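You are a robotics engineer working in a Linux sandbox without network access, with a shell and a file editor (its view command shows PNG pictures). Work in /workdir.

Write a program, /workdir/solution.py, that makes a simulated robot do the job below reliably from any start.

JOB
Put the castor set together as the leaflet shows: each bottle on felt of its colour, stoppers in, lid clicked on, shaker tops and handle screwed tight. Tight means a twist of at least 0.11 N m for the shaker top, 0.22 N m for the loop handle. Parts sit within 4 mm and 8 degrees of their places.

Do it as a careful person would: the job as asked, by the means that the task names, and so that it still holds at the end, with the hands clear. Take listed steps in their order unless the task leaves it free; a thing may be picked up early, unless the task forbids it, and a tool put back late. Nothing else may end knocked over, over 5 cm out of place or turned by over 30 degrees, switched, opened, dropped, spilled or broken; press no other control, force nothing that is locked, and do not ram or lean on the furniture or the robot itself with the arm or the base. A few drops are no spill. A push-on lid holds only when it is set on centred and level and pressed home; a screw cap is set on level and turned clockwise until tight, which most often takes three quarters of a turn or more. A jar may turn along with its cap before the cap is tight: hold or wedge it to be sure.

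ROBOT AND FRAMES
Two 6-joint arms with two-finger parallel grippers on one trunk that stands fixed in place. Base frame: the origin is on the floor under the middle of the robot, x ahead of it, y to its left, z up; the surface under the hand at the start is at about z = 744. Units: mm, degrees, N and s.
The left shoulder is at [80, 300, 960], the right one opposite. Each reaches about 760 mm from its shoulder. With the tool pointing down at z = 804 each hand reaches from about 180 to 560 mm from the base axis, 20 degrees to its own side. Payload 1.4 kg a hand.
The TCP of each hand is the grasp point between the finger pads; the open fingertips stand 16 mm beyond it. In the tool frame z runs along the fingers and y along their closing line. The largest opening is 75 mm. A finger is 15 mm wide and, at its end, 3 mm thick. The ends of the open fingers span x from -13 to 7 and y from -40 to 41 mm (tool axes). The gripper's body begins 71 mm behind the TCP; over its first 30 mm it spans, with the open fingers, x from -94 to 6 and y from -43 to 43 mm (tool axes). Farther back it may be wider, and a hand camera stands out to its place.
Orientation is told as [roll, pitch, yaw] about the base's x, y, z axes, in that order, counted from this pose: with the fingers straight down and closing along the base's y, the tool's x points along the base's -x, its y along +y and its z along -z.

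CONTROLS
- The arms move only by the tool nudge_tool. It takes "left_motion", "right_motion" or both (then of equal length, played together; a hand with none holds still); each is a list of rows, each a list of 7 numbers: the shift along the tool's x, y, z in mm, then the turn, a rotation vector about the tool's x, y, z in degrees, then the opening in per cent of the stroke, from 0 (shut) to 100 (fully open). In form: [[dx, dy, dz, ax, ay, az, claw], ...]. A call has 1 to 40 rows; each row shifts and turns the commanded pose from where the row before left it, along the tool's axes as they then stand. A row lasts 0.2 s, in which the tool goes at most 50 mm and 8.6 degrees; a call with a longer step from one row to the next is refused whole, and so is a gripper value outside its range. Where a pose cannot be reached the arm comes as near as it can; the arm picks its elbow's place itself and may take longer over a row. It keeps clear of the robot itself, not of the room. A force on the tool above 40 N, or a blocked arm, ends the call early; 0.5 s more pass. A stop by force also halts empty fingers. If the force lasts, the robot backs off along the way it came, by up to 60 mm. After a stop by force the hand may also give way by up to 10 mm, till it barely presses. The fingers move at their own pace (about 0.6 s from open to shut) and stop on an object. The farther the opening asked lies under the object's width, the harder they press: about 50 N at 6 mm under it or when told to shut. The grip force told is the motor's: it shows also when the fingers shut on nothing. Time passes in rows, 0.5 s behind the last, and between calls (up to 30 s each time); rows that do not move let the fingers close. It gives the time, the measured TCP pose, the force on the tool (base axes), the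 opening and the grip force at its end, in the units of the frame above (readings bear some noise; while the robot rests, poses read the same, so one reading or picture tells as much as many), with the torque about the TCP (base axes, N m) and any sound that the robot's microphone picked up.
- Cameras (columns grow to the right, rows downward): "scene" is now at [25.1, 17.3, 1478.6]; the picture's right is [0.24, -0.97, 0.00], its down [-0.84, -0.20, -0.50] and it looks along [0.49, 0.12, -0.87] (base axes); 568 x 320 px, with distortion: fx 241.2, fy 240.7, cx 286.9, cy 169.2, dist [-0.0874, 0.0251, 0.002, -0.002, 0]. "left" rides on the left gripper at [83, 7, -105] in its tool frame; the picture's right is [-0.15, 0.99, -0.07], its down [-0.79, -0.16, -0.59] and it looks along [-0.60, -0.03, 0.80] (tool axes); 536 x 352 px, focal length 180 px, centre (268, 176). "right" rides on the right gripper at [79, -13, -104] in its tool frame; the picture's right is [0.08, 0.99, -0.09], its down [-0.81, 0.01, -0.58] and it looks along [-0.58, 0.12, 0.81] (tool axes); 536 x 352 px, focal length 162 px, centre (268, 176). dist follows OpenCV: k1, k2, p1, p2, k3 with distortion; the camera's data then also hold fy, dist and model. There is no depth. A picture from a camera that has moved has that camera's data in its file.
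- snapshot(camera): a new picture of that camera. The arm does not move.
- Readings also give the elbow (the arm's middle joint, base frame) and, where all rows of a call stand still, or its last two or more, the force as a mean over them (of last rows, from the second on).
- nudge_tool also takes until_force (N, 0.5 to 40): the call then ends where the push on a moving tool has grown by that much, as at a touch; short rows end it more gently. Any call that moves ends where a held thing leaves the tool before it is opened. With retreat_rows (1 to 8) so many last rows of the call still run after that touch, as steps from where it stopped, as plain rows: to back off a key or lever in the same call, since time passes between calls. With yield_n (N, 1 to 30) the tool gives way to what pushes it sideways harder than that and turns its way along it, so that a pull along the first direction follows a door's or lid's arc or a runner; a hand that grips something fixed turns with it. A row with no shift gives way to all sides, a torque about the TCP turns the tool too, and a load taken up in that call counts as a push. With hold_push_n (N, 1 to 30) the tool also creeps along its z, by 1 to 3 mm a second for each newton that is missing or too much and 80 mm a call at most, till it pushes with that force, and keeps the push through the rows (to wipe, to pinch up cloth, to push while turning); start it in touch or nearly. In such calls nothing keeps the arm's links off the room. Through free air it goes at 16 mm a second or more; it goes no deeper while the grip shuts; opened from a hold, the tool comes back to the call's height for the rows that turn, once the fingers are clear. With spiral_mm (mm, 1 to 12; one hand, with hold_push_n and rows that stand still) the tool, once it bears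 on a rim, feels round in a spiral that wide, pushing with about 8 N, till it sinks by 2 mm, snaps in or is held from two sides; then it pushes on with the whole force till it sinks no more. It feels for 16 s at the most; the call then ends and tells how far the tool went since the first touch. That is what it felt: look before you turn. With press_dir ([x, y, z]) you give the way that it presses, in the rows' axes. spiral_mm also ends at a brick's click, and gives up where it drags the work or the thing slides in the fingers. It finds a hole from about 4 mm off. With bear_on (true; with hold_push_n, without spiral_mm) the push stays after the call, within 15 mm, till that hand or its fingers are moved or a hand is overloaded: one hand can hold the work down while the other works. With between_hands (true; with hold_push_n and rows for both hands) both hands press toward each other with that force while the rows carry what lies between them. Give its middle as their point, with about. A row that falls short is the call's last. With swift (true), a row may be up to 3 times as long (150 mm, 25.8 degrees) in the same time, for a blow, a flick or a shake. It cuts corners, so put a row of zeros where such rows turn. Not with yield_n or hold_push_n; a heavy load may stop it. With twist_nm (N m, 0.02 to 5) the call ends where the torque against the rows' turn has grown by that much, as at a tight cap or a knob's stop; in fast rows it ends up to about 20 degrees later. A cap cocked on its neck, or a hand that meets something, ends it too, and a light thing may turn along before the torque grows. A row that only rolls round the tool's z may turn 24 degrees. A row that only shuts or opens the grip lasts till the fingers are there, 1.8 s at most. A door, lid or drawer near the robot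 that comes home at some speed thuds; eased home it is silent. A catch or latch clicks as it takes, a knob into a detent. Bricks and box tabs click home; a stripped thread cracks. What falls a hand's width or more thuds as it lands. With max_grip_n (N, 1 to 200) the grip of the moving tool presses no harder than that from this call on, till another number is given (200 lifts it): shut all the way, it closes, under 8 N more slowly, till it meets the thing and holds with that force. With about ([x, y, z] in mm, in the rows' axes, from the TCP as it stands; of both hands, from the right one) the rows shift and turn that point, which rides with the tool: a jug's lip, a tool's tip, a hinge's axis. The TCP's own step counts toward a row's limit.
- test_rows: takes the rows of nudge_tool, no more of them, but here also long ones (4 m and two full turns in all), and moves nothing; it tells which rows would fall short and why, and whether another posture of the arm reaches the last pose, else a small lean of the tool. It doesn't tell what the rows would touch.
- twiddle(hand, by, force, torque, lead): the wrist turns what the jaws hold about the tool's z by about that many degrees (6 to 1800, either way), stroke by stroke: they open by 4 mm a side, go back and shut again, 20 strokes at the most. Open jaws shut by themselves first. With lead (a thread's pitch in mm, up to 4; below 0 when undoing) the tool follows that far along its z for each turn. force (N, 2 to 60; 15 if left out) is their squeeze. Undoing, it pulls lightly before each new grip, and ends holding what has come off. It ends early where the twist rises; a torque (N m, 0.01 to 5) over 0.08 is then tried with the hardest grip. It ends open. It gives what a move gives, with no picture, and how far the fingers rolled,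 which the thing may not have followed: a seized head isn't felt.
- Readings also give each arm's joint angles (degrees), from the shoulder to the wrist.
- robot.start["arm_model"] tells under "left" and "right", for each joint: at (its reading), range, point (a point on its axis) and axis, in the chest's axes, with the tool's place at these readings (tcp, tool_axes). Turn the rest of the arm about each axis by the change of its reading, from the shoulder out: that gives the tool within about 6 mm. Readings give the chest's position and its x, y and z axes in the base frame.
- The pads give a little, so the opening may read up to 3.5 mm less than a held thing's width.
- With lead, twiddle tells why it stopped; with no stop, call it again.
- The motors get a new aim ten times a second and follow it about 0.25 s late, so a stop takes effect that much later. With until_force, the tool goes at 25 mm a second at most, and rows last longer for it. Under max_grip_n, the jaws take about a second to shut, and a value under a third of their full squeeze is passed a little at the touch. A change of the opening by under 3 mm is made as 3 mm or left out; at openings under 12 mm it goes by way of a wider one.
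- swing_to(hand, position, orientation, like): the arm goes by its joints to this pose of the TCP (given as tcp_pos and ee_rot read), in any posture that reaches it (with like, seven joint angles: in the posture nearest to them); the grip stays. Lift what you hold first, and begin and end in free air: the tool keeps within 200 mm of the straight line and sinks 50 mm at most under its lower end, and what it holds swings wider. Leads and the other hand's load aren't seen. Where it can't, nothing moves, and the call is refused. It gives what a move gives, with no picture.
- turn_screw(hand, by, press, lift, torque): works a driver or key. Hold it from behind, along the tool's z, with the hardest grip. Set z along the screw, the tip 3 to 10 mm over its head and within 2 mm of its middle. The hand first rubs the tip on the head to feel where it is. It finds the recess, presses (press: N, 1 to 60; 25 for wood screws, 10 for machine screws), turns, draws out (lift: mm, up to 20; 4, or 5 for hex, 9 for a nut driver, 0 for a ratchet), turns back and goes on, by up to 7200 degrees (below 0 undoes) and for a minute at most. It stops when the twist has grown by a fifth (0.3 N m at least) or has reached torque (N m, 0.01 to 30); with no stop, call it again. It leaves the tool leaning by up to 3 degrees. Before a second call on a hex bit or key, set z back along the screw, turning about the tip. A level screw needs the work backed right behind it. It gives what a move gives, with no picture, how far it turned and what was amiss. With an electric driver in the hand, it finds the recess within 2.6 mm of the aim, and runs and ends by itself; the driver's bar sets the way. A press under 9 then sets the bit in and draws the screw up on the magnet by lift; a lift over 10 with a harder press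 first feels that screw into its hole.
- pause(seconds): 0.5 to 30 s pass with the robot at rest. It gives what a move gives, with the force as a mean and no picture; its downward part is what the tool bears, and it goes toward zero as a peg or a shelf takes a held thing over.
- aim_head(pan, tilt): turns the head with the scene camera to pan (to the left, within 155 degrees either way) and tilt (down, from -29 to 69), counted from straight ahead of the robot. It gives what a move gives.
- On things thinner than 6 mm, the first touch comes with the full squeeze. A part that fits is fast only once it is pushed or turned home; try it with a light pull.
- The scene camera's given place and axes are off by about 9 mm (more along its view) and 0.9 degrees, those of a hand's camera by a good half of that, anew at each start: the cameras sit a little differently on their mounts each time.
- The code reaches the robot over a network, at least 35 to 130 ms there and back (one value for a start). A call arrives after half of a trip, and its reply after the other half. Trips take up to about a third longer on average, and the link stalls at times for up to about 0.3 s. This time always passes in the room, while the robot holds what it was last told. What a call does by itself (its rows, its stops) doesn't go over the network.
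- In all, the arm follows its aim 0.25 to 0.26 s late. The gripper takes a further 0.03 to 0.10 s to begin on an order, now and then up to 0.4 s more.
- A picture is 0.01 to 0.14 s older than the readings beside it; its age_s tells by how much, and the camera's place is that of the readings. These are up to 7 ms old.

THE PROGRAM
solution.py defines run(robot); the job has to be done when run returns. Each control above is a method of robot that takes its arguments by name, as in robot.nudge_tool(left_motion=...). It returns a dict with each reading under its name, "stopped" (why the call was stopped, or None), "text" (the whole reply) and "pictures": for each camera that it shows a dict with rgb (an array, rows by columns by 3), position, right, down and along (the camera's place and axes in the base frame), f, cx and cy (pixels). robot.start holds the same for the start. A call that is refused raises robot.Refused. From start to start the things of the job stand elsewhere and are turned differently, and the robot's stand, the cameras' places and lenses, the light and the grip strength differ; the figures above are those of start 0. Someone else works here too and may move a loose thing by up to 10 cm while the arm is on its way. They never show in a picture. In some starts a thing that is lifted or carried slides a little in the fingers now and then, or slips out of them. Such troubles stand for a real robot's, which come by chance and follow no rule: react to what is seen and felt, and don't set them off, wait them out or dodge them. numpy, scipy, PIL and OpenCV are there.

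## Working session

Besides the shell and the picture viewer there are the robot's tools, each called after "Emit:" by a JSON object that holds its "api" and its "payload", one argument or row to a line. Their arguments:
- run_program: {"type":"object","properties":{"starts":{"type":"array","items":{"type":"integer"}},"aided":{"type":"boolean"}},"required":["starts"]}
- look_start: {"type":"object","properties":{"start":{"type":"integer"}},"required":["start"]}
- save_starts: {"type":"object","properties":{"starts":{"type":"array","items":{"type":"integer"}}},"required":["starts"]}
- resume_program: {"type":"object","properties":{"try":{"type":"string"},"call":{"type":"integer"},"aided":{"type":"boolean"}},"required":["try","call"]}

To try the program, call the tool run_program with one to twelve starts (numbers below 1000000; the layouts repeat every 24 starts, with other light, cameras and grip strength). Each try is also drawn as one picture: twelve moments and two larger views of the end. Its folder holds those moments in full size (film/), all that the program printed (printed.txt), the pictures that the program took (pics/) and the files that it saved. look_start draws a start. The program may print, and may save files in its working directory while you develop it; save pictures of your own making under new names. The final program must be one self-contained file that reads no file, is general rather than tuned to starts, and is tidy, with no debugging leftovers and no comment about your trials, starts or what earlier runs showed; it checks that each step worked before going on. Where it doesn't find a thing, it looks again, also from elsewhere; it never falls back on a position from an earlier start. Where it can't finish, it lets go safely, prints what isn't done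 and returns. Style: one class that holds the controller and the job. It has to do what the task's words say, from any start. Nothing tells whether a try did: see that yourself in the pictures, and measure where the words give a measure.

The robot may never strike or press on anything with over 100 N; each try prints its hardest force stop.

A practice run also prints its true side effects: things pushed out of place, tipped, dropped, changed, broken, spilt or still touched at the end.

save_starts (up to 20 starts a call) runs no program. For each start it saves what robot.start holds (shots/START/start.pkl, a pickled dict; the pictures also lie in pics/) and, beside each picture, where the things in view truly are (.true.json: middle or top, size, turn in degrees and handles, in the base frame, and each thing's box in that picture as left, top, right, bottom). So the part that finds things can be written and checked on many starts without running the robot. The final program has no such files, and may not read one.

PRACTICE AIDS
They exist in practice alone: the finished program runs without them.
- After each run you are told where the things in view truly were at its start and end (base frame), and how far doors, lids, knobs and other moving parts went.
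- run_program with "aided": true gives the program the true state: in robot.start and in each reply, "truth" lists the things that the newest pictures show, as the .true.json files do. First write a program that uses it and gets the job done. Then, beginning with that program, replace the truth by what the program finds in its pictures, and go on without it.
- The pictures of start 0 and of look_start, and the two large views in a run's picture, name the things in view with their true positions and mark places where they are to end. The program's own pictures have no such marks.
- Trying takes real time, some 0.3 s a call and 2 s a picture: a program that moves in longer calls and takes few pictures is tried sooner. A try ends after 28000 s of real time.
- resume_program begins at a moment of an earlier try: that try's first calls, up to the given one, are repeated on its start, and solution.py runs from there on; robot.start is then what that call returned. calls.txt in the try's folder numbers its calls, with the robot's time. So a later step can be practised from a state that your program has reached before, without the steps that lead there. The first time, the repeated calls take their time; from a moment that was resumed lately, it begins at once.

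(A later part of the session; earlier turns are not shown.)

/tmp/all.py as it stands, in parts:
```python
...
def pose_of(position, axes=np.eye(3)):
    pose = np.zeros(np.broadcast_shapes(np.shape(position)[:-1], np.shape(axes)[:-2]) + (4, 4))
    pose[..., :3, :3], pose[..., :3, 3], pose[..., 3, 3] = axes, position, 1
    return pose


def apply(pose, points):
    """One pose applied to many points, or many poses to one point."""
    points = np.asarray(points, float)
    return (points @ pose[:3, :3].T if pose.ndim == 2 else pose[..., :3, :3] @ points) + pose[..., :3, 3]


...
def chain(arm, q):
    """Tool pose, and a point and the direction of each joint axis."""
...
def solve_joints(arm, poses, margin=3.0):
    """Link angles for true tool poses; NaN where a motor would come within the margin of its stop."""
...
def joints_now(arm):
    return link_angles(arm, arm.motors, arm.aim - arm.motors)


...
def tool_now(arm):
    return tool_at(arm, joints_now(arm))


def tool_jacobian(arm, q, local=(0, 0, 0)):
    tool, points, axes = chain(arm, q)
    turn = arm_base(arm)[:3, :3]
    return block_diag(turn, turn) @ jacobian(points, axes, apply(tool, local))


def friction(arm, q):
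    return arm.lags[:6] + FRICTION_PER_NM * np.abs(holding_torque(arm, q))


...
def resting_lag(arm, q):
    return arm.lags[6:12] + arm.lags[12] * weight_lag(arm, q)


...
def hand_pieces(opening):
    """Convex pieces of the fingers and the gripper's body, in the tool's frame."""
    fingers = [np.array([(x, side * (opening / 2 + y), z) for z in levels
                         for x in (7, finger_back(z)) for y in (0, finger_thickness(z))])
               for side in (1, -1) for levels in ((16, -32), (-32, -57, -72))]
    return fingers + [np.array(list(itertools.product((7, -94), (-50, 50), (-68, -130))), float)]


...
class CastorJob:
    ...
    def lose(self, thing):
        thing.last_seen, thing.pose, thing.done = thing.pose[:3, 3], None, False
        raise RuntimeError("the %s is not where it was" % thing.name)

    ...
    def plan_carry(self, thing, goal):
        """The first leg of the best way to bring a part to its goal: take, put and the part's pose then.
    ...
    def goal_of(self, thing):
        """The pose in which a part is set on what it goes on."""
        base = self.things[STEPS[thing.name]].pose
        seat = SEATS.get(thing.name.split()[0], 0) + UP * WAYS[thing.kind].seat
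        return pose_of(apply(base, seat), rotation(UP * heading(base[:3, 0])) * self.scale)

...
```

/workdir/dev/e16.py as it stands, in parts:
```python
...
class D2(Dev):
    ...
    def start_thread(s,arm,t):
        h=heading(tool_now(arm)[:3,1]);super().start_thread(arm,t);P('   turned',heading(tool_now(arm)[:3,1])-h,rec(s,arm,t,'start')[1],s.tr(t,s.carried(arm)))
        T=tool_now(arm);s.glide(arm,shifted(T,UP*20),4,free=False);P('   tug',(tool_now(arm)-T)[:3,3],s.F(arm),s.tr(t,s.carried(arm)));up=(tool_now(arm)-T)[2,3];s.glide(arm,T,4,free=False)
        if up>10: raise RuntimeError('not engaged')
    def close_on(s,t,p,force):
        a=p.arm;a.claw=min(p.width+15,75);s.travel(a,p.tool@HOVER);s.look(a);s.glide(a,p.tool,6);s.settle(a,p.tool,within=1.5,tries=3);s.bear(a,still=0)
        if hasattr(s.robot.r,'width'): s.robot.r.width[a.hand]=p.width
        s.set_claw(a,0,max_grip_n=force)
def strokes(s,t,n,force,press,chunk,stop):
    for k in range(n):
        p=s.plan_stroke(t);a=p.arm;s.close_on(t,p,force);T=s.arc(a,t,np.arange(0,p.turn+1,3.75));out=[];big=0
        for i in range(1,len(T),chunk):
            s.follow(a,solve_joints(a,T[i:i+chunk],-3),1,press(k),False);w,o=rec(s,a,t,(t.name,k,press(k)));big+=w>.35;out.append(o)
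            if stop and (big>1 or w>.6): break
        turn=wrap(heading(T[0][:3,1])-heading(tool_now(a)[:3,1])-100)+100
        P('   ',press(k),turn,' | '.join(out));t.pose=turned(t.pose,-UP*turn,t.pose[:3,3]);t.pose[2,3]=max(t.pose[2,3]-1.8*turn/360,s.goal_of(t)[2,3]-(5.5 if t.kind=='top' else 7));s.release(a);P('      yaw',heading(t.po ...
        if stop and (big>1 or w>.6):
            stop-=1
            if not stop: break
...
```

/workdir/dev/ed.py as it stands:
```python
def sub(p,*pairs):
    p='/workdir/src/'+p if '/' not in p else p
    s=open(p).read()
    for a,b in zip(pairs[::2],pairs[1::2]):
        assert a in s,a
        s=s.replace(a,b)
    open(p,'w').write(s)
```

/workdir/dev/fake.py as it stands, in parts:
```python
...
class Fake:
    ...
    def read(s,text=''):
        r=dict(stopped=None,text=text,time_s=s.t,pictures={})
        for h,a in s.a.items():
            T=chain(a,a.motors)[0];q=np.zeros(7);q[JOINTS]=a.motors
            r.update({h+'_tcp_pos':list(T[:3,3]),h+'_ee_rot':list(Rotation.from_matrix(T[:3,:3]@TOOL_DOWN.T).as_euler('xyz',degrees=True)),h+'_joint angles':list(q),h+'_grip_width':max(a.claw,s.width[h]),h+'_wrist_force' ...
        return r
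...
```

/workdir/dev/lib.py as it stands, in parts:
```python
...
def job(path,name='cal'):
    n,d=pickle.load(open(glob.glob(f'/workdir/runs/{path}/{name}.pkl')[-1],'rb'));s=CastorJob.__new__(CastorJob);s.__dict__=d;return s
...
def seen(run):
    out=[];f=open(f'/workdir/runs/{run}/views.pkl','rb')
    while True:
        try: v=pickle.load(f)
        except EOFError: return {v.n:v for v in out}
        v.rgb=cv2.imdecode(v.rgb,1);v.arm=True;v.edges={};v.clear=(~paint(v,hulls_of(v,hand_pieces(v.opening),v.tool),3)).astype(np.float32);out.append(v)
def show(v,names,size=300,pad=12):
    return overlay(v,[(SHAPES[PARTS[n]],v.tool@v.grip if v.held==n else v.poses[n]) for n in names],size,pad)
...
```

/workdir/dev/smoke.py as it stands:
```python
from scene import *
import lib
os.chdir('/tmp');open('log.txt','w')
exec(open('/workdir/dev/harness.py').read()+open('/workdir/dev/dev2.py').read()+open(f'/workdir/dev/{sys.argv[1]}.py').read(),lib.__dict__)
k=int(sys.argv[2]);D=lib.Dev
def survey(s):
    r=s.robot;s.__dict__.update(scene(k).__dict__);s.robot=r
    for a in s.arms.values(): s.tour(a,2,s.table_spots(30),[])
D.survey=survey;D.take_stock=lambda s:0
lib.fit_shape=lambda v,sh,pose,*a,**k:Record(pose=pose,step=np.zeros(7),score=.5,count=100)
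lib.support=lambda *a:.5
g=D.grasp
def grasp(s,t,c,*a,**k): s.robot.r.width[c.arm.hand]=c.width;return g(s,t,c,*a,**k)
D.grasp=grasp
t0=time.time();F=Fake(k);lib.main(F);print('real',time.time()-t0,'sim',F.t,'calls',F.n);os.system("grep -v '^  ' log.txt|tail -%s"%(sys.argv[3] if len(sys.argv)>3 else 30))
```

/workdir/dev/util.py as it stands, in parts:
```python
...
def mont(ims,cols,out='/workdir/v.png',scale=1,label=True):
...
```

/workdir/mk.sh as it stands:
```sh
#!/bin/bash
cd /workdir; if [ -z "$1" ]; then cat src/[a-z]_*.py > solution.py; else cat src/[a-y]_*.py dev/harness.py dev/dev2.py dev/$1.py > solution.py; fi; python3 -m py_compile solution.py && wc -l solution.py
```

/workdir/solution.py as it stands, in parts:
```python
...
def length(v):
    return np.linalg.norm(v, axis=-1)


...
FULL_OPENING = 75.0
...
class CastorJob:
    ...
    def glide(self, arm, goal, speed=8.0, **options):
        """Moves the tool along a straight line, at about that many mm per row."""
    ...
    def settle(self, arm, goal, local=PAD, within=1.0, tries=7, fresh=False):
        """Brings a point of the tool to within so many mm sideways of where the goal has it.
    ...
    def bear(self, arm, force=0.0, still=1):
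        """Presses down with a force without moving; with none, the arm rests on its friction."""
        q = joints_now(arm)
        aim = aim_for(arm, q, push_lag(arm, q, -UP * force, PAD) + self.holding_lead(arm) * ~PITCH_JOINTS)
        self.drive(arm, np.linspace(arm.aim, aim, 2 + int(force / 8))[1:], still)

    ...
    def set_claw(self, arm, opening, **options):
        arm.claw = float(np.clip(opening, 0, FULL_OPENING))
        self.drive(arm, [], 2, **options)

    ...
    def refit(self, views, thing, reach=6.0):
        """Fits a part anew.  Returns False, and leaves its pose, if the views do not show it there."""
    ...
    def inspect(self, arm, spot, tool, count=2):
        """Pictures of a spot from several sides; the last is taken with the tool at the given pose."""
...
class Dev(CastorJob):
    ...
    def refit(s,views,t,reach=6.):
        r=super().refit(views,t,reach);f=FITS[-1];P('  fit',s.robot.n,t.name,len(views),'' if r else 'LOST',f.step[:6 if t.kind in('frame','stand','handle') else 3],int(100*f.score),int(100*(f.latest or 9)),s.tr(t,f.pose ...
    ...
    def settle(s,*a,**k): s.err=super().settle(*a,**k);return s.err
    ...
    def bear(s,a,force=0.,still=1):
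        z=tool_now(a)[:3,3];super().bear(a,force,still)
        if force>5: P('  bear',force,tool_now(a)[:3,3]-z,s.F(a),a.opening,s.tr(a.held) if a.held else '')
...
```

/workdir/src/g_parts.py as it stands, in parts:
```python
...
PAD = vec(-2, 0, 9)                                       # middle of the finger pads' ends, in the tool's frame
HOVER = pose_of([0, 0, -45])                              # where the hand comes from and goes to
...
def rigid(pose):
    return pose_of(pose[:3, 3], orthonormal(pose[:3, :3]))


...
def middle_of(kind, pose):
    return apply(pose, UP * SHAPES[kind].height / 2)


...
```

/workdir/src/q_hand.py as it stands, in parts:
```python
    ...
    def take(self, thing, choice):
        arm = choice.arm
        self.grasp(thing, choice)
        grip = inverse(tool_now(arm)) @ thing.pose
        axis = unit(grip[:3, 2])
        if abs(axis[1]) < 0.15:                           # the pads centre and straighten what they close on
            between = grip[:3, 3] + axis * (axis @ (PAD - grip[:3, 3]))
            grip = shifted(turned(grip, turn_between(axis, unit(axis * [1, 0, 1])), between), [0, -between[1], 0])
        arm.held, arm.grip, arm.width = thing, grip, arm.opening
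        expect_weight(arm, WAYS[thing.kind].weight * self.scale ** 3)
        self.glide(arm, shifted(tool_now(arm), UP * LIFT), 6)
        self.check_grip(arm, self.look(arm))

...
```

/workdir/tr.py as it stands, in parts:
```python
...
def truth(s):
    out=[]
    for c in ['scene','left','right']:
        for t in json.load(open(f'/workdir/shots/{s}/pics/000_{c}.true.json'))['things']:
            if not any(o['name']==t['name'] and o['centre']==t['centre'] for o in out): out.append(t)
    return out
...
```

Emit:
{"api": "resume_program", "payload": {
  "try": "026_start0",
  "call": 568,
  "aided": true
}}

```text
start 0: the program crashed; ended at 1207 s after 4 calls; force stops 0; side effects: the hand isn't clear of castor pepper top; picture: runs/027_start0/film.png
truly, at the start (base frame, mm): castor stand middle [485.0, 175.0, 788.0], turned 105.0 degrees; bottle frame middle [377.0, -186.0, 759.0], turned 10.0 degrees; red vinegar bottle middle [384.0, 407.0, 800.0], turned 62.0 degrees; yellow oil bottle middle [278.0, 338.0, 800.0], turned -9.0 degrees; green pepper shaker middle [431.0, 451.0, 792.0], turned 131.0 degrees; white salt shaker middle [252.0, 416.0, 792.0], turned 66.0 degrees; blue mustard jar middle [616.0, 405.0, 788.0], turned -3.0 degrees; glass stopper middle [642.0, -122.0, 767.0], turned 47.0 degrees; glass stopper middle [503.0, -217.0, 767.0], turned -47.0 degrees; shaker top middle [411.0, -61.0, 756.0], turned 122.0 degrees; shaker top middle [324.0, -51.0, 756.0], turned -51.0 degrees; mustard lid middle [336.0, 132.0, 761.0], turned -24.0 degrees; loop handle middle [619.0, -1.0, 755.0], turned -53.0 degrees; stopper holder middle [605.0, -198.0, 759.0], turned -52.0 degrees
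truly, at the end (base frame, mm): castor stand middle [485.0, 175.0, 788.0], turned 105.0 degrees; bottle frame middle [488.0, 171.0, 808.0], turned 33.0 degrees; red vinegar bottle middle [430.0, 196.0, 817.0], turned 30.0 degrees; yellow oil bottle middle [487.0, 234.0, 817.0], turned -26.0 degrees; green pepper shaker middle [541.0, 192.0, 809.0], turned 83.0 degrees; white salt shaker middle [448.0, 130.0, 809.0], turned -16.0 degrees; blue mustard jar middle [518.0, 126.0, 805.0], turned -34.0 degrees; glass stopper middle [429.0, 196.0, 880.0], turned 74.0 degrees; glass stopper middle [487.0, 234.0, 880.0], turned -4.0 degrees; shaker top middle [448.0, 130.0, 866.0], turned 31.0 degrees; shaker top middle [541.0, 192.0, 866.0], turned -83.0 degrees; mustard lid middle [518.0, 126.0, 856.0], turned -20.0 degrees; loop handle middle [619.0, -1.0, 755.0], turned -53.0 degrees; leaflet middle [786.0, 94.0, 876.0], turned -85.0 degrees; stopper holder middle [605.0, -198.0, 759.0], turned -52.0 degrees
Traceback (most recent call last):
  File "solution.py", line 1775, in run
    def run(robot): main(robot)
                    ~~~~^^^^^^^
  File "solution.py", line 1816, in main
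    def main(robot): body(restore(D2,robot,'026_start0','lid'))
                     ~~~~^^^^^^^^^^^^^^^^^^^^^^^^^^^^^^^^^^^^^^
  File "solution.py", line 1811, in body
    strokes(s,s.things['top 1'],8,200,lambda k:15,12,0)
    ~~~~~~~^^^^^^^^^^^^^^^^^^^^^^^^^^^^^^^^^^^^^^^^^^^^
  File "solution.py", line 1801, in strokes
    p=s.plan_stroke(t);a=p.arm;s.close_on(t,p,force);T=s.arc(a,t,np.arange(0,p.turn+1,3.75));out=[];big=0
                               ~~~~~~~~~~^^^^^^^^^^^
  File "solution.py", line 1797, in close_on
    if hasattr(s.robot.r,'width'): s.robot.r.width[a.hand]=p.width
                                   ~~~~~~~~~~~~~~~^^^^^^^^
TypeError: 'function' object does not support item assignment
```

```bash
cd /workdir; cut -c1-330 runs/027_start0/log.txt; tail -5 runs/027_start0/printed.txt
```

```text
 stroke top 1 left 10 210.0 33.4 568
                               ~~~~~~~~~~^^^^^^^^^^^
  File "solution.py", line 1797, in close_on
    if hasattr(s.robot.r,'width'): s.robot.r.width[a.hand]=p.width
                                   ~~~~~~~~~~~~~~~^^^^^^^^
TypeError: 'function' object does not support item assignment
```

```bash
cd /workdir && sed -i '/hasattr(s.robot.r/d' dev/e16.py && ./mk.sh e16
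```

```text
1815 solution.py
```

Emit:
{"api": "resume_program", "payload": {
  "try": "026_start0",
  "call": 568,
  "aided": true
}}

```text
start 0: the program ran to its end; ended at 1600 s after 164 calls; force stops 0; side effects: none; picture: runs/028_start0/film.png
truly, at the start (base frame, mm): castor stand middle [485.0, 175.0, 788.0], turned 105.0 degrees; bottle frame middle [377.0, -186.0, 759.0], turned 10.0 degrees; red vinegar bottle middle [384.0, 407.0, 800.0], turned 62.0 degrees; yellow oil bottle middle [278.0, 338.0, 800.0], turned -9.0 degrees; green pepper shaker middle [431.0, 451.0, 792.0], turned 131.0 degrees; white salt shaker middle [252.0, 416.0, 792.0], turned 66.0 degrees; blue mustard jar middle [616.0, 405.0, 788.0], turned -3.0 degrees; glass stopper middle [642.0, -122.0, 767.0], turned 47.0 degrees; glass stopper middle [503.0, -217.0, 767.0], turned -47.0 degrees; shaker top middle [411.0, -61.0, 756.0], turned 122.0 degrees; shaker top middle [324.0, -51.0, 756.0], turned -51.0 degrees; mustard lid middle [336.0, 132.0, 761.0], turned -24.0 degrees; loop handle middle [619.0, -1.0, 755.0], turned -53.0 degrees; stopper holder middle [605.0, -198.0, 759.0], turned -52.0 degrees
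truly, at the end (base frame, mm): castor stand middle [485.0, 175.0, 788.0], turned 105.0 degrees; bottle frame middle [488.0, 171.0, 808.0], turned 34.0 degrees; red vinegar bottle middle [430.0, 196.0, 817.0], turned 30.0 degrees; yellow oil bottle middle [488.0, 234.0, 817.0], turned -26.0 degrees; green pepper shaker middle [541.0, 191.0, 809.0], turned 83.0 degrees; white salt shaker middle [449.0, 129.0, 809.0], turned 69.0 degrees; blue mustard jar middle [518.0, 126.0, 805.0], turned -34.0 degrees; glass stopper middle [430.0, 196.0, 880.0], turned 74.0 degrees; glass stopper middle [487.0, 234.0, 880.0], turned -5.0 degrees; shaker top middle [449.0, 129.0, 860.0], turned -166.0 degrees; shaker top middle [541.0, 191.0, 866.0], turned -83.0 degrees; mustard lid middle [518.0, 126.0, 856.0], turned -20.0 degrees; loop handle middle [485.0, 175.0, 904.0], turned -11.0 degrees; leaflet middle [786.0, 94.0, 876.0], turned -85.0 degrees; stopper holder middle [605.0, -198.0, 759.0], turned -52.0 degrees
```

```bash
cd /workdir; cut -c1-330 runs/028_start0/log.txt; tail -5 runs/028_start0/printed.txt
```

```text
 stroke top 1 left 10 210.0 33.4 568
    15 209.8 -0.00/0.12 o33 y-14,-18 z865 | 0.05/0.10 o33 y-58,-18 z865 | 0.03/0.10 o33 y-103,-18 z865 | 0.04/0.11 o32 y-148,-20 z865 | 0.04/0.09 o32 y-178,-22 z864
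      yaw 59.6 e-t [-0.   1.   0.5] t0 y-178
 stroke top 1 left 10 210.0 33.4 581
    15 209.5 0.09/0.07 o32 y138,-22 z864 | 0.10/0.07 o32 y94,-23 z864 | 0.07/0.13 o32 y49,-23 z864 | 0.07/0.13 o32 y4,-23 z863 | 0.10/0.07 o32 y-25,-24 z863
      yaw -149.8 e-t [-0.   1.   0.5] t0 y-26
 stroke top 1 left 10 210.0 33.4 595
    15 209.3 0.12/0.09 o32 y-69,-26 z863 | 0.10/0.08 o32 y-114,-26 z863 | 0.11/0.10 o32 y-159,-26 z862 | 0.10/0.12 o32 y156,-27 z862 | 0.13/0.11 o32 y127,-27 z862
      yaw 0.9 e-t [-0.   1.   0.4] t0 y126
 stroke top 1 left 10 202.5 33.4 609
    15 202.1 0.04/0.06 o33 y82,-28 z862 | 0.07/0.12 o33 y37,-28 z861 | 0.08/0.13 o33 y-8,-28 z861 | 0.06/0.09 o33 y-54,-29 z861 | 0.08/0.10 o33 y-76,-30 z861
      yaw 158.8 e-t [-0.   1.   0.4] t0 y-76
 stroke top 1 left 10 202.5 33.4 624
    15 201.4 0.06/0.11 o33 y-121,-31 z861 | 0.11/0.06 o33 y-166,-32 z860 | 0.06/0.11 o33 y149,-33 z860 | 0.18/0.22 o33 y105,-35 z860 | 0.21/0.14 o33 y82,-49 z860
      yaw -42.6 e-t [-1.   1.   0.4] t0 y82
 stroke top 1 left 10 202.5 33.4 638
    15 200.8 0.20/0.24 o33 y39,-85 z860 | 0.24/0.29 o33 y-6,-130 z860 | 0.24/0.26 o33 y-51,-175 z860 | 0.32/0.28 o33 y-94,142 z860 | 0.27/0.21 o33 y-116,120 z860
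      yaw 116.5 e-t [-0.   1.  -0.2] t0 y-116
 stroke top 1 left 10 202.5 33.4 654
    15 200.7 0.18/0.24 o32 y-160,76 z860 | 0.25/0.27 o32 y156,31 z860 | 0.25/0.27 o32 y110,-14 z860 | 0.25/0.30 o32 y65,-59 z860 | 0.36/0.40 o32 y43,-81 z860
      yaw -84.1 e-t [-0.   3.  -0.2] t0 y43
 stroke top 1 left 10 210.0 33.4 669
    15 208.9 0.22/0.22 o33 y0,-125 z860 | 0.22/0.27 o33 y-46,-170 z860 | 0.18/0.22 o33 y-91,145 z860 | 0.22/0.21 o33 y-136,100 z860 | 0.22/0.25 o33 y-166,70 z860
      yaw 67.0 e-t [-1.   2.  -0.2] t0 y-166
HANDLE left -32 60 cost 14.5 5.5  call 683 t 1485.8
  fit 689 handle 3  [-0.  -0.1  0.   0.  -0.  -0. ] 44 60 e-t [ 0.8  2.4 -0.7] t92 y-53
  held 696 [-0.3  0.2  1.8  0.8] 48 21.7 e-t [0.8 2.7 0.4] t93 y-53
  held 702 [-0.7  0.4 -2.5 -1. ] 18 21.7 e-t [-0.8  1.4  1.2] t1 y59
  fit 702 frame 3  [-1.  -0.   0.6  0.   0.  -1.1] 35 38 e-t [-4.6  6.9  1. ] t0 y33
  dip 710 None 5.1 2.8 [-5.7  1.7  2.1] settled [-0.2  0.1  0.9]
  press 3,-2,3.1:5 3,-1,3.1:7 21.7
   probe 3.0 e-t [-0.5  1.7  0.7] t1 y59
  dip 719 None 6.1 6.8 [-12.1   4.6   4.7] settled [-0.   0.6 -0.1]
  press 1,-2,-0.2:7 1,-2,-0.2:8 21.7
   probe -0.3 e-t [-0.1  1.3  0.8] t0 y60
   turned -71.3 0.45/0.08 o22 y-12,105 z904 e-t [-0.3  1.6 -0.6] t0 y-12
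   tug [-0.2  0.8  1.4] [ -3.8  -5.2 -16.3] e-t [-0.7  2.4  0.6] t0 y-12
  fit 732 handle 2 LOST [ 1.6  1.3 -1.3  0.   0.   1.9] 22 13 e-t [-0.   4.1 -0.4] t0 y-11
ERR the handle is not where it was
CHECKPOINT fail call 732 t 1599.7
```

```bash
cd /workdir/dev && export OPENBLAS_NUM_THREADS=1 && cat > t.py <<'E'
from lib import *
V=seen('028_start0');ks=[k for k in V if k>695];print(ks)
mont([show(V[k],['handle'],400,15) for k in ks[:1]+ks[-3:]],4)
E
python3 t.py; python3 - <<'E'
from ed import sub
sub('/workdir/dev/e16.py',"    strokes(s,s.things['top 1'],8,200,lambda k:15,12,0)\n","","    def close_on(","    def lose(s,t): pass\n    def close_on(","UP*20),4","UP*12),4","up>10","up>6")
E
cd ..; ./mk.sh e16
```

```text
[696, 698, 700, 702, 729, 732]
1815 solution.py
```

View /workdir/v.png

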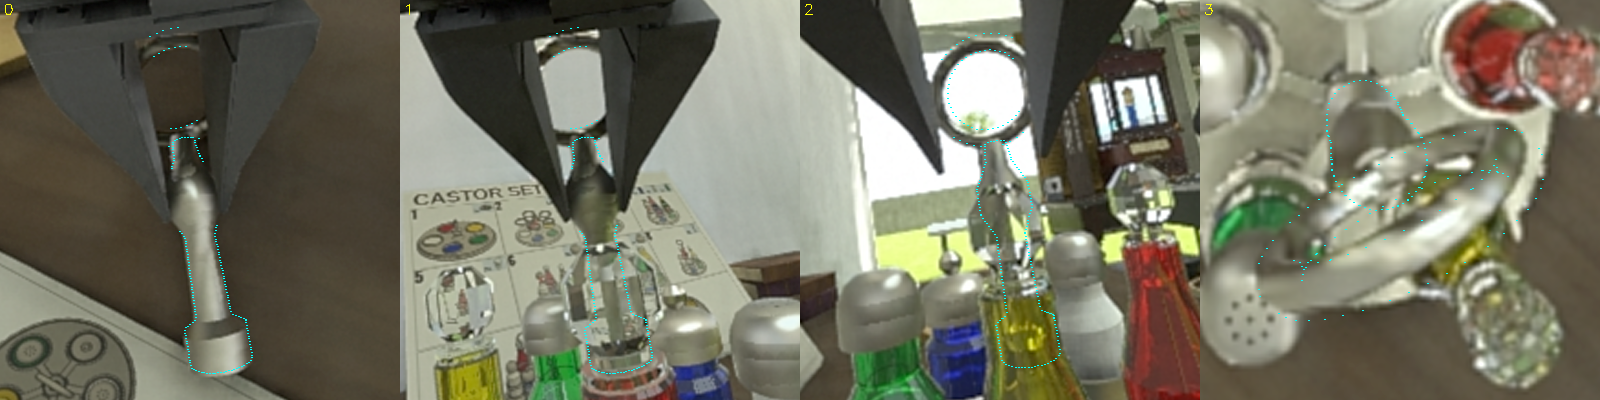

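Emit:
{"api": "resume_program", "payload": {
  "try": "026_start0",
  "call": 568,
  "aided": true
}}

```text
start 0: the program ran to its end; ended at 1227 s after 8 calls; force stops 0; side effects: castor handle is still touched; picture: runs/029_start0/film.png
truly, at the start (base frame, mm): castor stand middle [485.0, 175.0, 788.0], turned 105.0 degrees; bottle frame middle [377.0, -186.0, 759.0], turned 10.0 degrees; red vinegar bottle middle [384.0, 407.0, 800.0], turned 62.0 degrees; yellow oil bottle middle [278.0, 338.0, 800.0], turned -9.0 degrees; green pepper shaker middle [431.0, 451.0, 792.0], turned 131.0 degrees; white salt shaker middle [252.0, 416.0, 792.0], turned 66.0 degrees; blue mustard jar middle [616.0, 405.0, 788.0], turned -3.0 degrees; glass stopper middle [642.0, -122.0, 767.0], turned 47.0 degrees; glass stopper middle [503.0, -217.0, 767.0], turned -47.0 degrees; shaker top middle [411.0, -61.0, 756.0], turned 122.0 degrees; shaker top middle [324.0, -51.0, 756.0], turned -51.0 degrees; mustard lid middle [336.0, 132.0, 761.0], turned -24.0 degrees; loop handle middle [619.0, -1.0, 755.0], turned -53.0 degrees; stopper holder middle [605.0, -198.0, 759.0], turned -52.0 degrees
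truly, at the end (base frame, mm): castor stand middle [485.0, 175.0, 788.0], turned 105.0 degrees; bottle frame middle [488.0, 171.0, 808.0], turned 33.0 degrees; yellow oil bottle middle [487.0, 234.0, 817.0], turned -26.0 degrees; green pepper shaker middle [541.0, 192.0, 809.0], turned 83.0 degrees; white salt shaker middle [448.0, 130.0, 809.0], turned -16.0 degrees; blue mustard jar middle [518.0, 126.0, 805.0], turned -34.0 degrees; glass stopper middle [487.0, 234.0, 880.0], turned -4.0 degrees; shaker top middle [541.0, 192.0, 866.0], turned -83.0 degrees; loop handle middle [621.0, -1.0, 755.0], turned -52.0 degrees; leaflet middle [786.0, 94.0, 876.0], turned -85.0 degrees; stopper holder middle [605.0, -198.0, 759.0], turned -52.0 degrees; old purple book middle [883.0, -354.0, 760.0], turned -105.0 degrees; old brown book middle [882.0, -357.0, 792.0], turned -100.0 degrees
```

```bash
cd /workdir; cut -c1-330 runs/029_start0/log.txt | sed -n '6,$p'; tail -5 runs/029_start0/printed.txt
```

```text
(no output)
```

```bash
cd /workdir && cut -c1-330 runs/029_start0/log.txt; tail -9 runs/029_start0/calls.txt; cd dev; export OPENBLAS_NUM_THREADS=1; cat > t.py <<'E'
from lib import *
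s=job('029_start0','fail');a=s.arms['left'];t=s.things['handle'];T=tool_now(a);print(a.motors,a.aim-a.motors,a.limits.T,a.opening,s.reading['left_wrist_force']);print(inverse(rigid(t.pose))@T@pose_of(PAD));print(apply(T,np.vstack(hand_pieces(a.opening)[:2]))[:,2].min()-s.table,T)
print(s.reading['text'][-300:])
E
python3 t.py
```

```text
HANDLE left -32 60 cost 14.5 5.5  call 568 t 1194.1
  fit 574 handle 3  [-0.   0.  -0.  -0.1 -0.  -0. ] 42 60 e-t [ 0.5  2.5 -0.2] t92 y-53
ERR the hand does not get to the handle
CHECKPOINT fail call 576 t 1227.0
568 1194.2 s snapshot
569 1208.2 s nudge_tool
570 1208.3 s snapshot
571 1215.0 s nudge_tool
572 1215.0 s snapshot
573 1222.9 s nudge_tool
574 1223.0 s snapshot
575 1224.8 s nudge_tool
576 1227.0 s nudge_tool
[  39.17   76.32   43.5    30.59  116.43 -105.39] [-0.53  1.45 -0.33 -0.21 -1.   -0.87] [[-148.  -88.   24.  -88.    2. -118.]
 [ 173.  118.  175.   88.  178.  118.]] 39.1 [-9.5, 7.6, 2.7]
[[-0.14  0.96  0.25  7.  ]
 [ 0.48  0.29 -0.83  6.39]
 [-0.86  0.   -0.5  68.95]
 [ 0.    0.    0.    1.  ]]
15.599491545942897 [[  0.58   0.56   0.59 623.13]
 [  0.64  -0.76   0.09  -0.54]
 [  0.5    0.33  -0.8  769.8 ]
 [  0.     0.     0.     1.  ]]
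t_joint angles: [-35.0, -25.8, 0.0, 84.3, 79.1, 91.7, 2.4]
right_elbow: [-17.9, -245.9, 1198.1]
left joints allow a turn about the tool's z of: [10.0, -20.0]
chest position: [0.2, 0.1, 960.1]
chest axes: [[1.0, 0.0, 0.0], [0.0, 1.0, 0.0], [0.0, 0.0, 1.0]]
head pan, tilt: [13.6, 59.9]
stops so far: 1
```

```bash
cd /workdir/dev; export OPENBLAS_NUM_THREADS=1; cat > t.py <<'E'
from lib import *
s=job('029_start0','fail');a=s.arms['left'];t=s.things['handle'];T=tool_now(a)
take,put,_=s.plan_carry(t,s.goal_of(t));q=solve_joints(a,take.tool);print('goal',q,'\nhover',solve_joints(a,take.tool@HOVER),'\nmid',solve_joints(a,take.tool@pose_of([0,0,-25])),'\nnow-goal',joints_now(a)-q,'\nway',a.way,friction(a,q),resting_lag(a,q));print(apply(T,PAD)-apply(take.tool,PAD));print(tool_jacobian(a,q,PAD)[:3])
V=seen('029_start0');print((inverse(take.tool@HOVER)@V[574].tool)[:3,3])
print(a.aim,chain(a,a.aim)[0]-a.command)
E
python3 t.py; ls ../runs/029_start0 ../runs/029_start0/*/
```

```text
goal [ 40.12  78.3   33.45  44.65 124.28  54.85] 
hover [ 42.79  69.31  43.53  45.27 125.32  57.85] 
mid [ 41.59  72.85  40.02  44.46 124.86  56.49] 
now-goal [  -0.75   -0.69   10.14  -11.51   -9.26 -160.02] 
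way [-1.  1. -1. -1. -1. -1.] [0.42 2.21 1.16 1.22 1.2  0.83] [-0.08 -0.36 -0.14  0.07  0.01  0.02]
[45.4  25.62  1.99]
[[ -5.73  -2.58  -3.41  -3.04   1.42   0.28]
 [ -8.88   2.35   2.93   2.53   2.52  -0.68]
 [ -0.16 -10.21  -5.71  -1.34   1.16   0.03]]
[-47.41  17.36  34.35]
[  38.64   77.77   43.16   30.38  115.43 -106.26] [[ 0.  0. -0.  0.]
 [-0.  0.  0.  0.]
 [ 0.  0.  0.  0.]
 [ 0.  0.  0.  0.]]
../runs/029_start0:
calls.txt
fail.pkl
film
film.png
log.txt
pics
printed.txt
solution.py
views.pkl

../runs/029_start0/film/:
00_1194s.png
01_1194s.png
02_1194s.png
03_1194s.png
04_1194s.png
05_1194s.png
06_1227s.png
07_1227s.png
08_1227s.png
09_1227s.png
10_1227s.png
11_1227s.png

../runs/029_start0/pics/:
626_left.json
626_left.png
628_left.json
628_left.png
630_left.json
630_left.png
632_left.json
632_left.png
```

```bash
cd /workdir/dev; export OPENBLAS_NUM_THREADS=1; sed -i "s/^take,put,_=s.plan_carry(t,s.goal_of(t))/s0=job('026_start0','lid');t0=s0.things['handle'];take,put,_=s0.plan_carry(t0,s0.goal_of(t0))/; /^print(a.aim/d" t.py; python3 t.py
```

```text
goal [  39.41   80.92   36.72   40.57  116.35 -105.32] 
hover [  41.54   70.76   48.63   39.83  117.12 -103.1 ] 
mid [  40.58   74.83   44.31   39.63  116.78 -104.1 ] 
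now-goal [-0.04 -3.31  6.86 -7.43 -1.32  0.15] 
way [-1.  1. -1. -1. -1. -1.] [0.42 2.2  1.15 1.22 1.21 0.84] [-0.08 -0.36 -0.14  0.07  0.01  0.02]
[ 3.4  -6.46  4.04]
[[ -5.17  -2.65  -3.32  -2.6    0.9   -0.42]
 [ -9.61   2.35   2.79   2.12   2.35   0.57]
 [ -0.15 -10.44  -5.91  -1.62   1.88  -0.19]]
[-0.39 -0.07 -1.67]
```

```bash
cd /workdir/dev; export OPENBLAS_NUM_THREADS=1; cat > t.py <<'E'
from lib import *
print([(x['tilt'],int(x['foot_top_z'][1]-x['foot_top_z'][0]),int(x['centre'][2]-truth(k)[0]['foot_top_z'][0])) for k in range(40) for x in truth(k) if 'handle' in x['name']])
for r,n in(('026_start0','lid'),('029_start0','fail')):
    s=job(r,n);print(np.degrees(np.arcsin(rigid(s.things['handle'].pose)[2,:3])),middle_of('handle',s.things['handle'].pose)[2]-s.table)
E
python3 t.py
```

```text
[(92, 31, 11), (92, 30, 11), (100, 49, 13), (90, 47, 13), (100, 51, 16), (90, 47, 13), (88, 30, 13), (92, 27, 10), (92, 27, 10), (92, 28, 11), (92, 28, 10), (92, 26, 9), (92, 30, 23), (100, 48, 14), (90, 43, 11), (92, 27, 20), (92, 31, 11), (104, 63, 20), (92, 29, 11), (92, 28, 10), (100, 47, 15), (92, 30, 11), (100, 50, 15), (97, 44, 12), (92, 31, 11), (92, 30, 11), (100, 49, 13), (90, 47, 13), (100, 51, 16), (90, 47, 13), (88, 30, 13), (92, 27, 10), (92, 27, 10), (92, 28, 11), (92, 28, 10), (92, 26, 9), (92, 30, 23), (100, 48, 14), (90, 43, 11), (92, 27, 20)]
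[ 0.13 88.07 -1.93] 11.05923827328229
[ 2.56 87.06 -1.44] 10.95006078999927
```

```bash
cd /workdir/dev; export OPENBLAS_NUM_THREADS=1; cat > t.py <<'E'
from ed import sub
s=open('/workdir/src/q_hand.py').read();i=s.index('    def grasp(');j=s.index('        grip = inverse(tool_now(arm)) @ thing.pose')
sub('q_hand.py',s[i:j],'''    def grasp(self, arm, thing, tool, width, force=200):
        """Brings a hovering hand to a tool pose and closes it on a part of that width."""
        for back, within in ((22, 2.5), (0, 1.5)):
            pose = tool @ pose_of([0, 0, -back])
            self.glide(arm, pose, 6)
            if length(apply(tool_now(arm), PAD) - apply(pose, PAD)) > 13:
                raise RuntimeError("the hand does not get to the %s" % thing.name)
            self.settle(arm, pose, within=within, tries=3)
        self.bear(arm, still=0)
        self.set_claw(arm, 0, max_grip_n=force)
        if abs(arm.opening + 1 - width) > 4.5:
            self.set_claw(arm, max(width, arm.opening) + 15)
            raise RuntimeError("the fingers missed the %s" % thing.name)

    def take(self, thing, choice):
        """Lifts a part, after making sure where it is."""
        arm, grip = choice.arm, inverse(rigid(thing.pose)) @ choice.tool
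        arm.claw = min(choice.width + 15, FULL_OPENING)
        if not self.refit(self.inspect(arm, apply(choice.tool, PAD), choice.tool @ HOVER), thing):
            self.lose(thing)
        self.grasp(arm, thing, rigid(thing.pose) @ grip, choice.width)
''')
s=open('/workdir/dev/e16.py').read();i=s.index('s.glide(a,p.tool,6)');j=s.index('def strokes')
sub('/workdir/dev/e16.py',s[i:j],'s.grasp(a,t,p.tool,p.width,force)\n')
sub('/workdir/dev/smoke.py',"def grasp(s,t,c,*a,**k): s.robot.r.width[c.arm.hand]=c.width;return g(s,t,c,*a,**k)","def grasp(s,arm,t,T,w,*a,**k): s.robot.r.width[arm.hand]=w;return g(s,arm,t,T,w,*a,**k)")
E
python3 t.py; cd ..; ./mk.sh e16; python3 -m pyflakes solution.py 2>&1 | head
```

```text
1814 solution.py
python3.13: No module named pyflakes
```

Emit:
{"api": "resume_program", "payload": {
  "try": "026_start0",
  "call": 568,
  "aided": true
}}

```text
start 0: the program ran to its end; ended at 1322 s after 74 calls; force stops 0; side effects: castor handle is still touched; picture: runs/030_start0/film.png
truly, at the start (base frame, mm): castor stand middle [485.0, 175.0, 788.0], turned 105.0 degrees; bottle frame middle [377.0, -186.0, 759.0], turned 10.0 degrees; red vinegar bottle middle [384.0, 407.0, 800.0], turned 62.0 degrees; yellow oil bottle middle [278.0, 338.0, 800.0], turned -9.0 degrees; green pepper shaker middle [431.0, 451.0, 792.0], turned 131.0 degrees; white salt shaker middle [252.0, 416.0, 792.0], turned 66.0 degrees; blue mustard jar middle [616.0, 405.0, 788.0], turned -3.0 degrees; glass stopper middle [642.0, -122.0, 767.0], turned 47.0 degrees; glass stopper middle [503.0, -217.0, 767.0], turned -47.0 degrees; shaker top middle [411.0, -61.0, 756.0], turned 122.0 degrees; shaker top middle [324.0, -51.0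, 756.0], turned -51.0 degrees; mustard lid middle [336.0, 132.0, 761.0], turned -24.0 degrees; loop handle middle [619.0, -1.0, 755.0], turned -53.0 degrees; stopper holder middle [605.0, -198.0, 759.0], turned -52.0 degrees
truly, at the end (base frame, mm): castor stand middle [485.0, 175.0, 788.0], turned 105.0 degrees; bottle frame middle [488.0, 171.0, 808.0], turned 33.0 degrees; red vinegar bottle middle [430.0, 196.0, 817.0], turned 30.0 degrees; yellow oil bottle middle [487.0, 234.0, 817.0], turned -26.0 degrees; green pepper shaker middle [541.0, 192.0, 809.0], turned 83.0 degrees; white salt shaker middle [448.0, 130.0, 809.0], turned -16.0 degrees; blue mustard jar middle [518.0, 126.0, 805.0], turned -34.0 degrees; glass stopper middle [429.0, 196.0, 880.0], turned 74.0 degrees; glass stopper middle [487.0, 234.0, 880.0], turned -4.0 degrees; shaker top middle [448.0, 130.0, 866.0], turned 31.0 degrees; shaker top middle [541.0, 192.0, 866.0], turned -83.0 degrees; mustard lid middle [518.0, 126.0, 856.0], turned -20.0 degrees; loop handle middle [489.0, 173.0, 908.0], turned 35.0 degrees; leaflet middle [786.0, 94.0, 876.0], turned -85.0 degrees; stopper holder middle [605.0, -198.0, 759.0], turned -52.0 degrees
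```

```bash
cd /workdir; cut -c1-330 runs/030_start0/log.txt | sed -n '2,$p'; tail -5 runs/030_start0/printed.txt
```

```text
  fit 574 handle 3  [-0.   0.   0.   0.   0.  -0.3] 43 60 e-t [0.4 2.6 0.2] t92 y-53
  held 581 [-0.8 -0.4 -0.8  2.3] 19 22.6 e-t [-1.2  4.5  1.4] t92 y-45
  held 588 [ 0.9  0.3 -3.5 -0.4] 19 21.7 e-t [-3.6  2.  -0.1] t6 y35
  fit 588 frame 3  [-1.3  0.1  0.1  0.   0.  -0.4] 35 35 e-t [-4.9  7.   0.5] t0 y33
  dip 596 None 6.5 3.7 [-4.9  2.2  1.4] settled [ 0.1  0.1 -0.5]
  press 1,-0,3.7:3 1,-1,3.4:5 21.7
   probe 3.4 e-t [-2.5  2.6  0.2] t7 y35
  dip 605 None 5.5 2.8 [-6.   3.2  2.3] settled [0.3 0.1 0.6]
  press 3,-0,3.7:2 3,-1,3.6:2 21.7
   probe 3.6 e-t [-2.2  3.3  0.3] t7 y35
  dip 614 None 5.7 3.5 [-4.4  1.9  2.7] settled [-0.3  0.1  0.2]
  press 3,-1,3.4:3 3,-1,3.5:3 21.7
   probe 3.4 e-t [-3.   2.7  0.1] t7 y36
  dip 623 None 5.8 2.8 [-5.4  0.9  1.5] settled [ 0.3 -0.3  0.2]
  press 1,-1,3.9:2 1,-1,3.9:3 21.7
   probe 3.9 e-t [-2.6  2.1  0.5] t7 y36
  dip 632 None 6.3 3.2 [-5.4  0.4  0.7] settled [-0.3 -0.3 -0.3]
  press 2,-0,4.0:4 1,-1,3.9:4 21.7
   probe 3.8 e-t [-3.4  2.   0.7] t7 y35
  dip 639 None 5.7 2.9 [-4.4  2.3  2.5] settled [-0.2  0.6  0.4]
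  press 2,-1,3.6:4 2,-1,3.6:5 21.7
   probe 3.5 e-t [-2.9  2.4 -0. ] t7 y35
ERR no seat
CHECKPOINT fail call 642 t 1322.3
```

```bash
cd /workdir/dev && export OPENBLAS_NUM_THREADS=1 && cat > t.py <<'E'
from lib import *
V=seen('030_start0');ks=[k for k in V if k>573];print(ks)
mont([show(V[k],['handle'],400,15) for k in ks[:3]+ks[-1:]],4)
for k in ks: print([(x['centre'],x['tilt'],x['yaw']) for x in V[k].truth if 'handle' in x['name']],V[k].opening)
E
python3 t.py; sed -n '574,583p' ../runs/030_start0/calls.txt
```

```text
[574, 581, 583, 586, 588]
[([619.0, -1.0, 755.0], 92, -53.0)] 39.1
[([619.0, -1.0, 772.0], 92, -45.0)] 22.6
[([459.0, 134.0, 932.0], 74, -35.0)] 22.6
[([362.0, 122.0, 924.0], 4, 77.0)] 21.7
[([490.0, 175.0, 930.0], 6, 35.0)] 21.7
574 1222.1 s snapshot
575 1224.7 s nudge_tool
576 1226.7 s nudge_tool
577 1228.5 s nudge_tool
578 1229.2 s nudge_tool
579 1230.4 s nudge_tool
580 1232.6 s nudge_tool
581 1232.6 s snapshot
582 1237.4 s nudge_tool
583 1237.5 s snapshot
```

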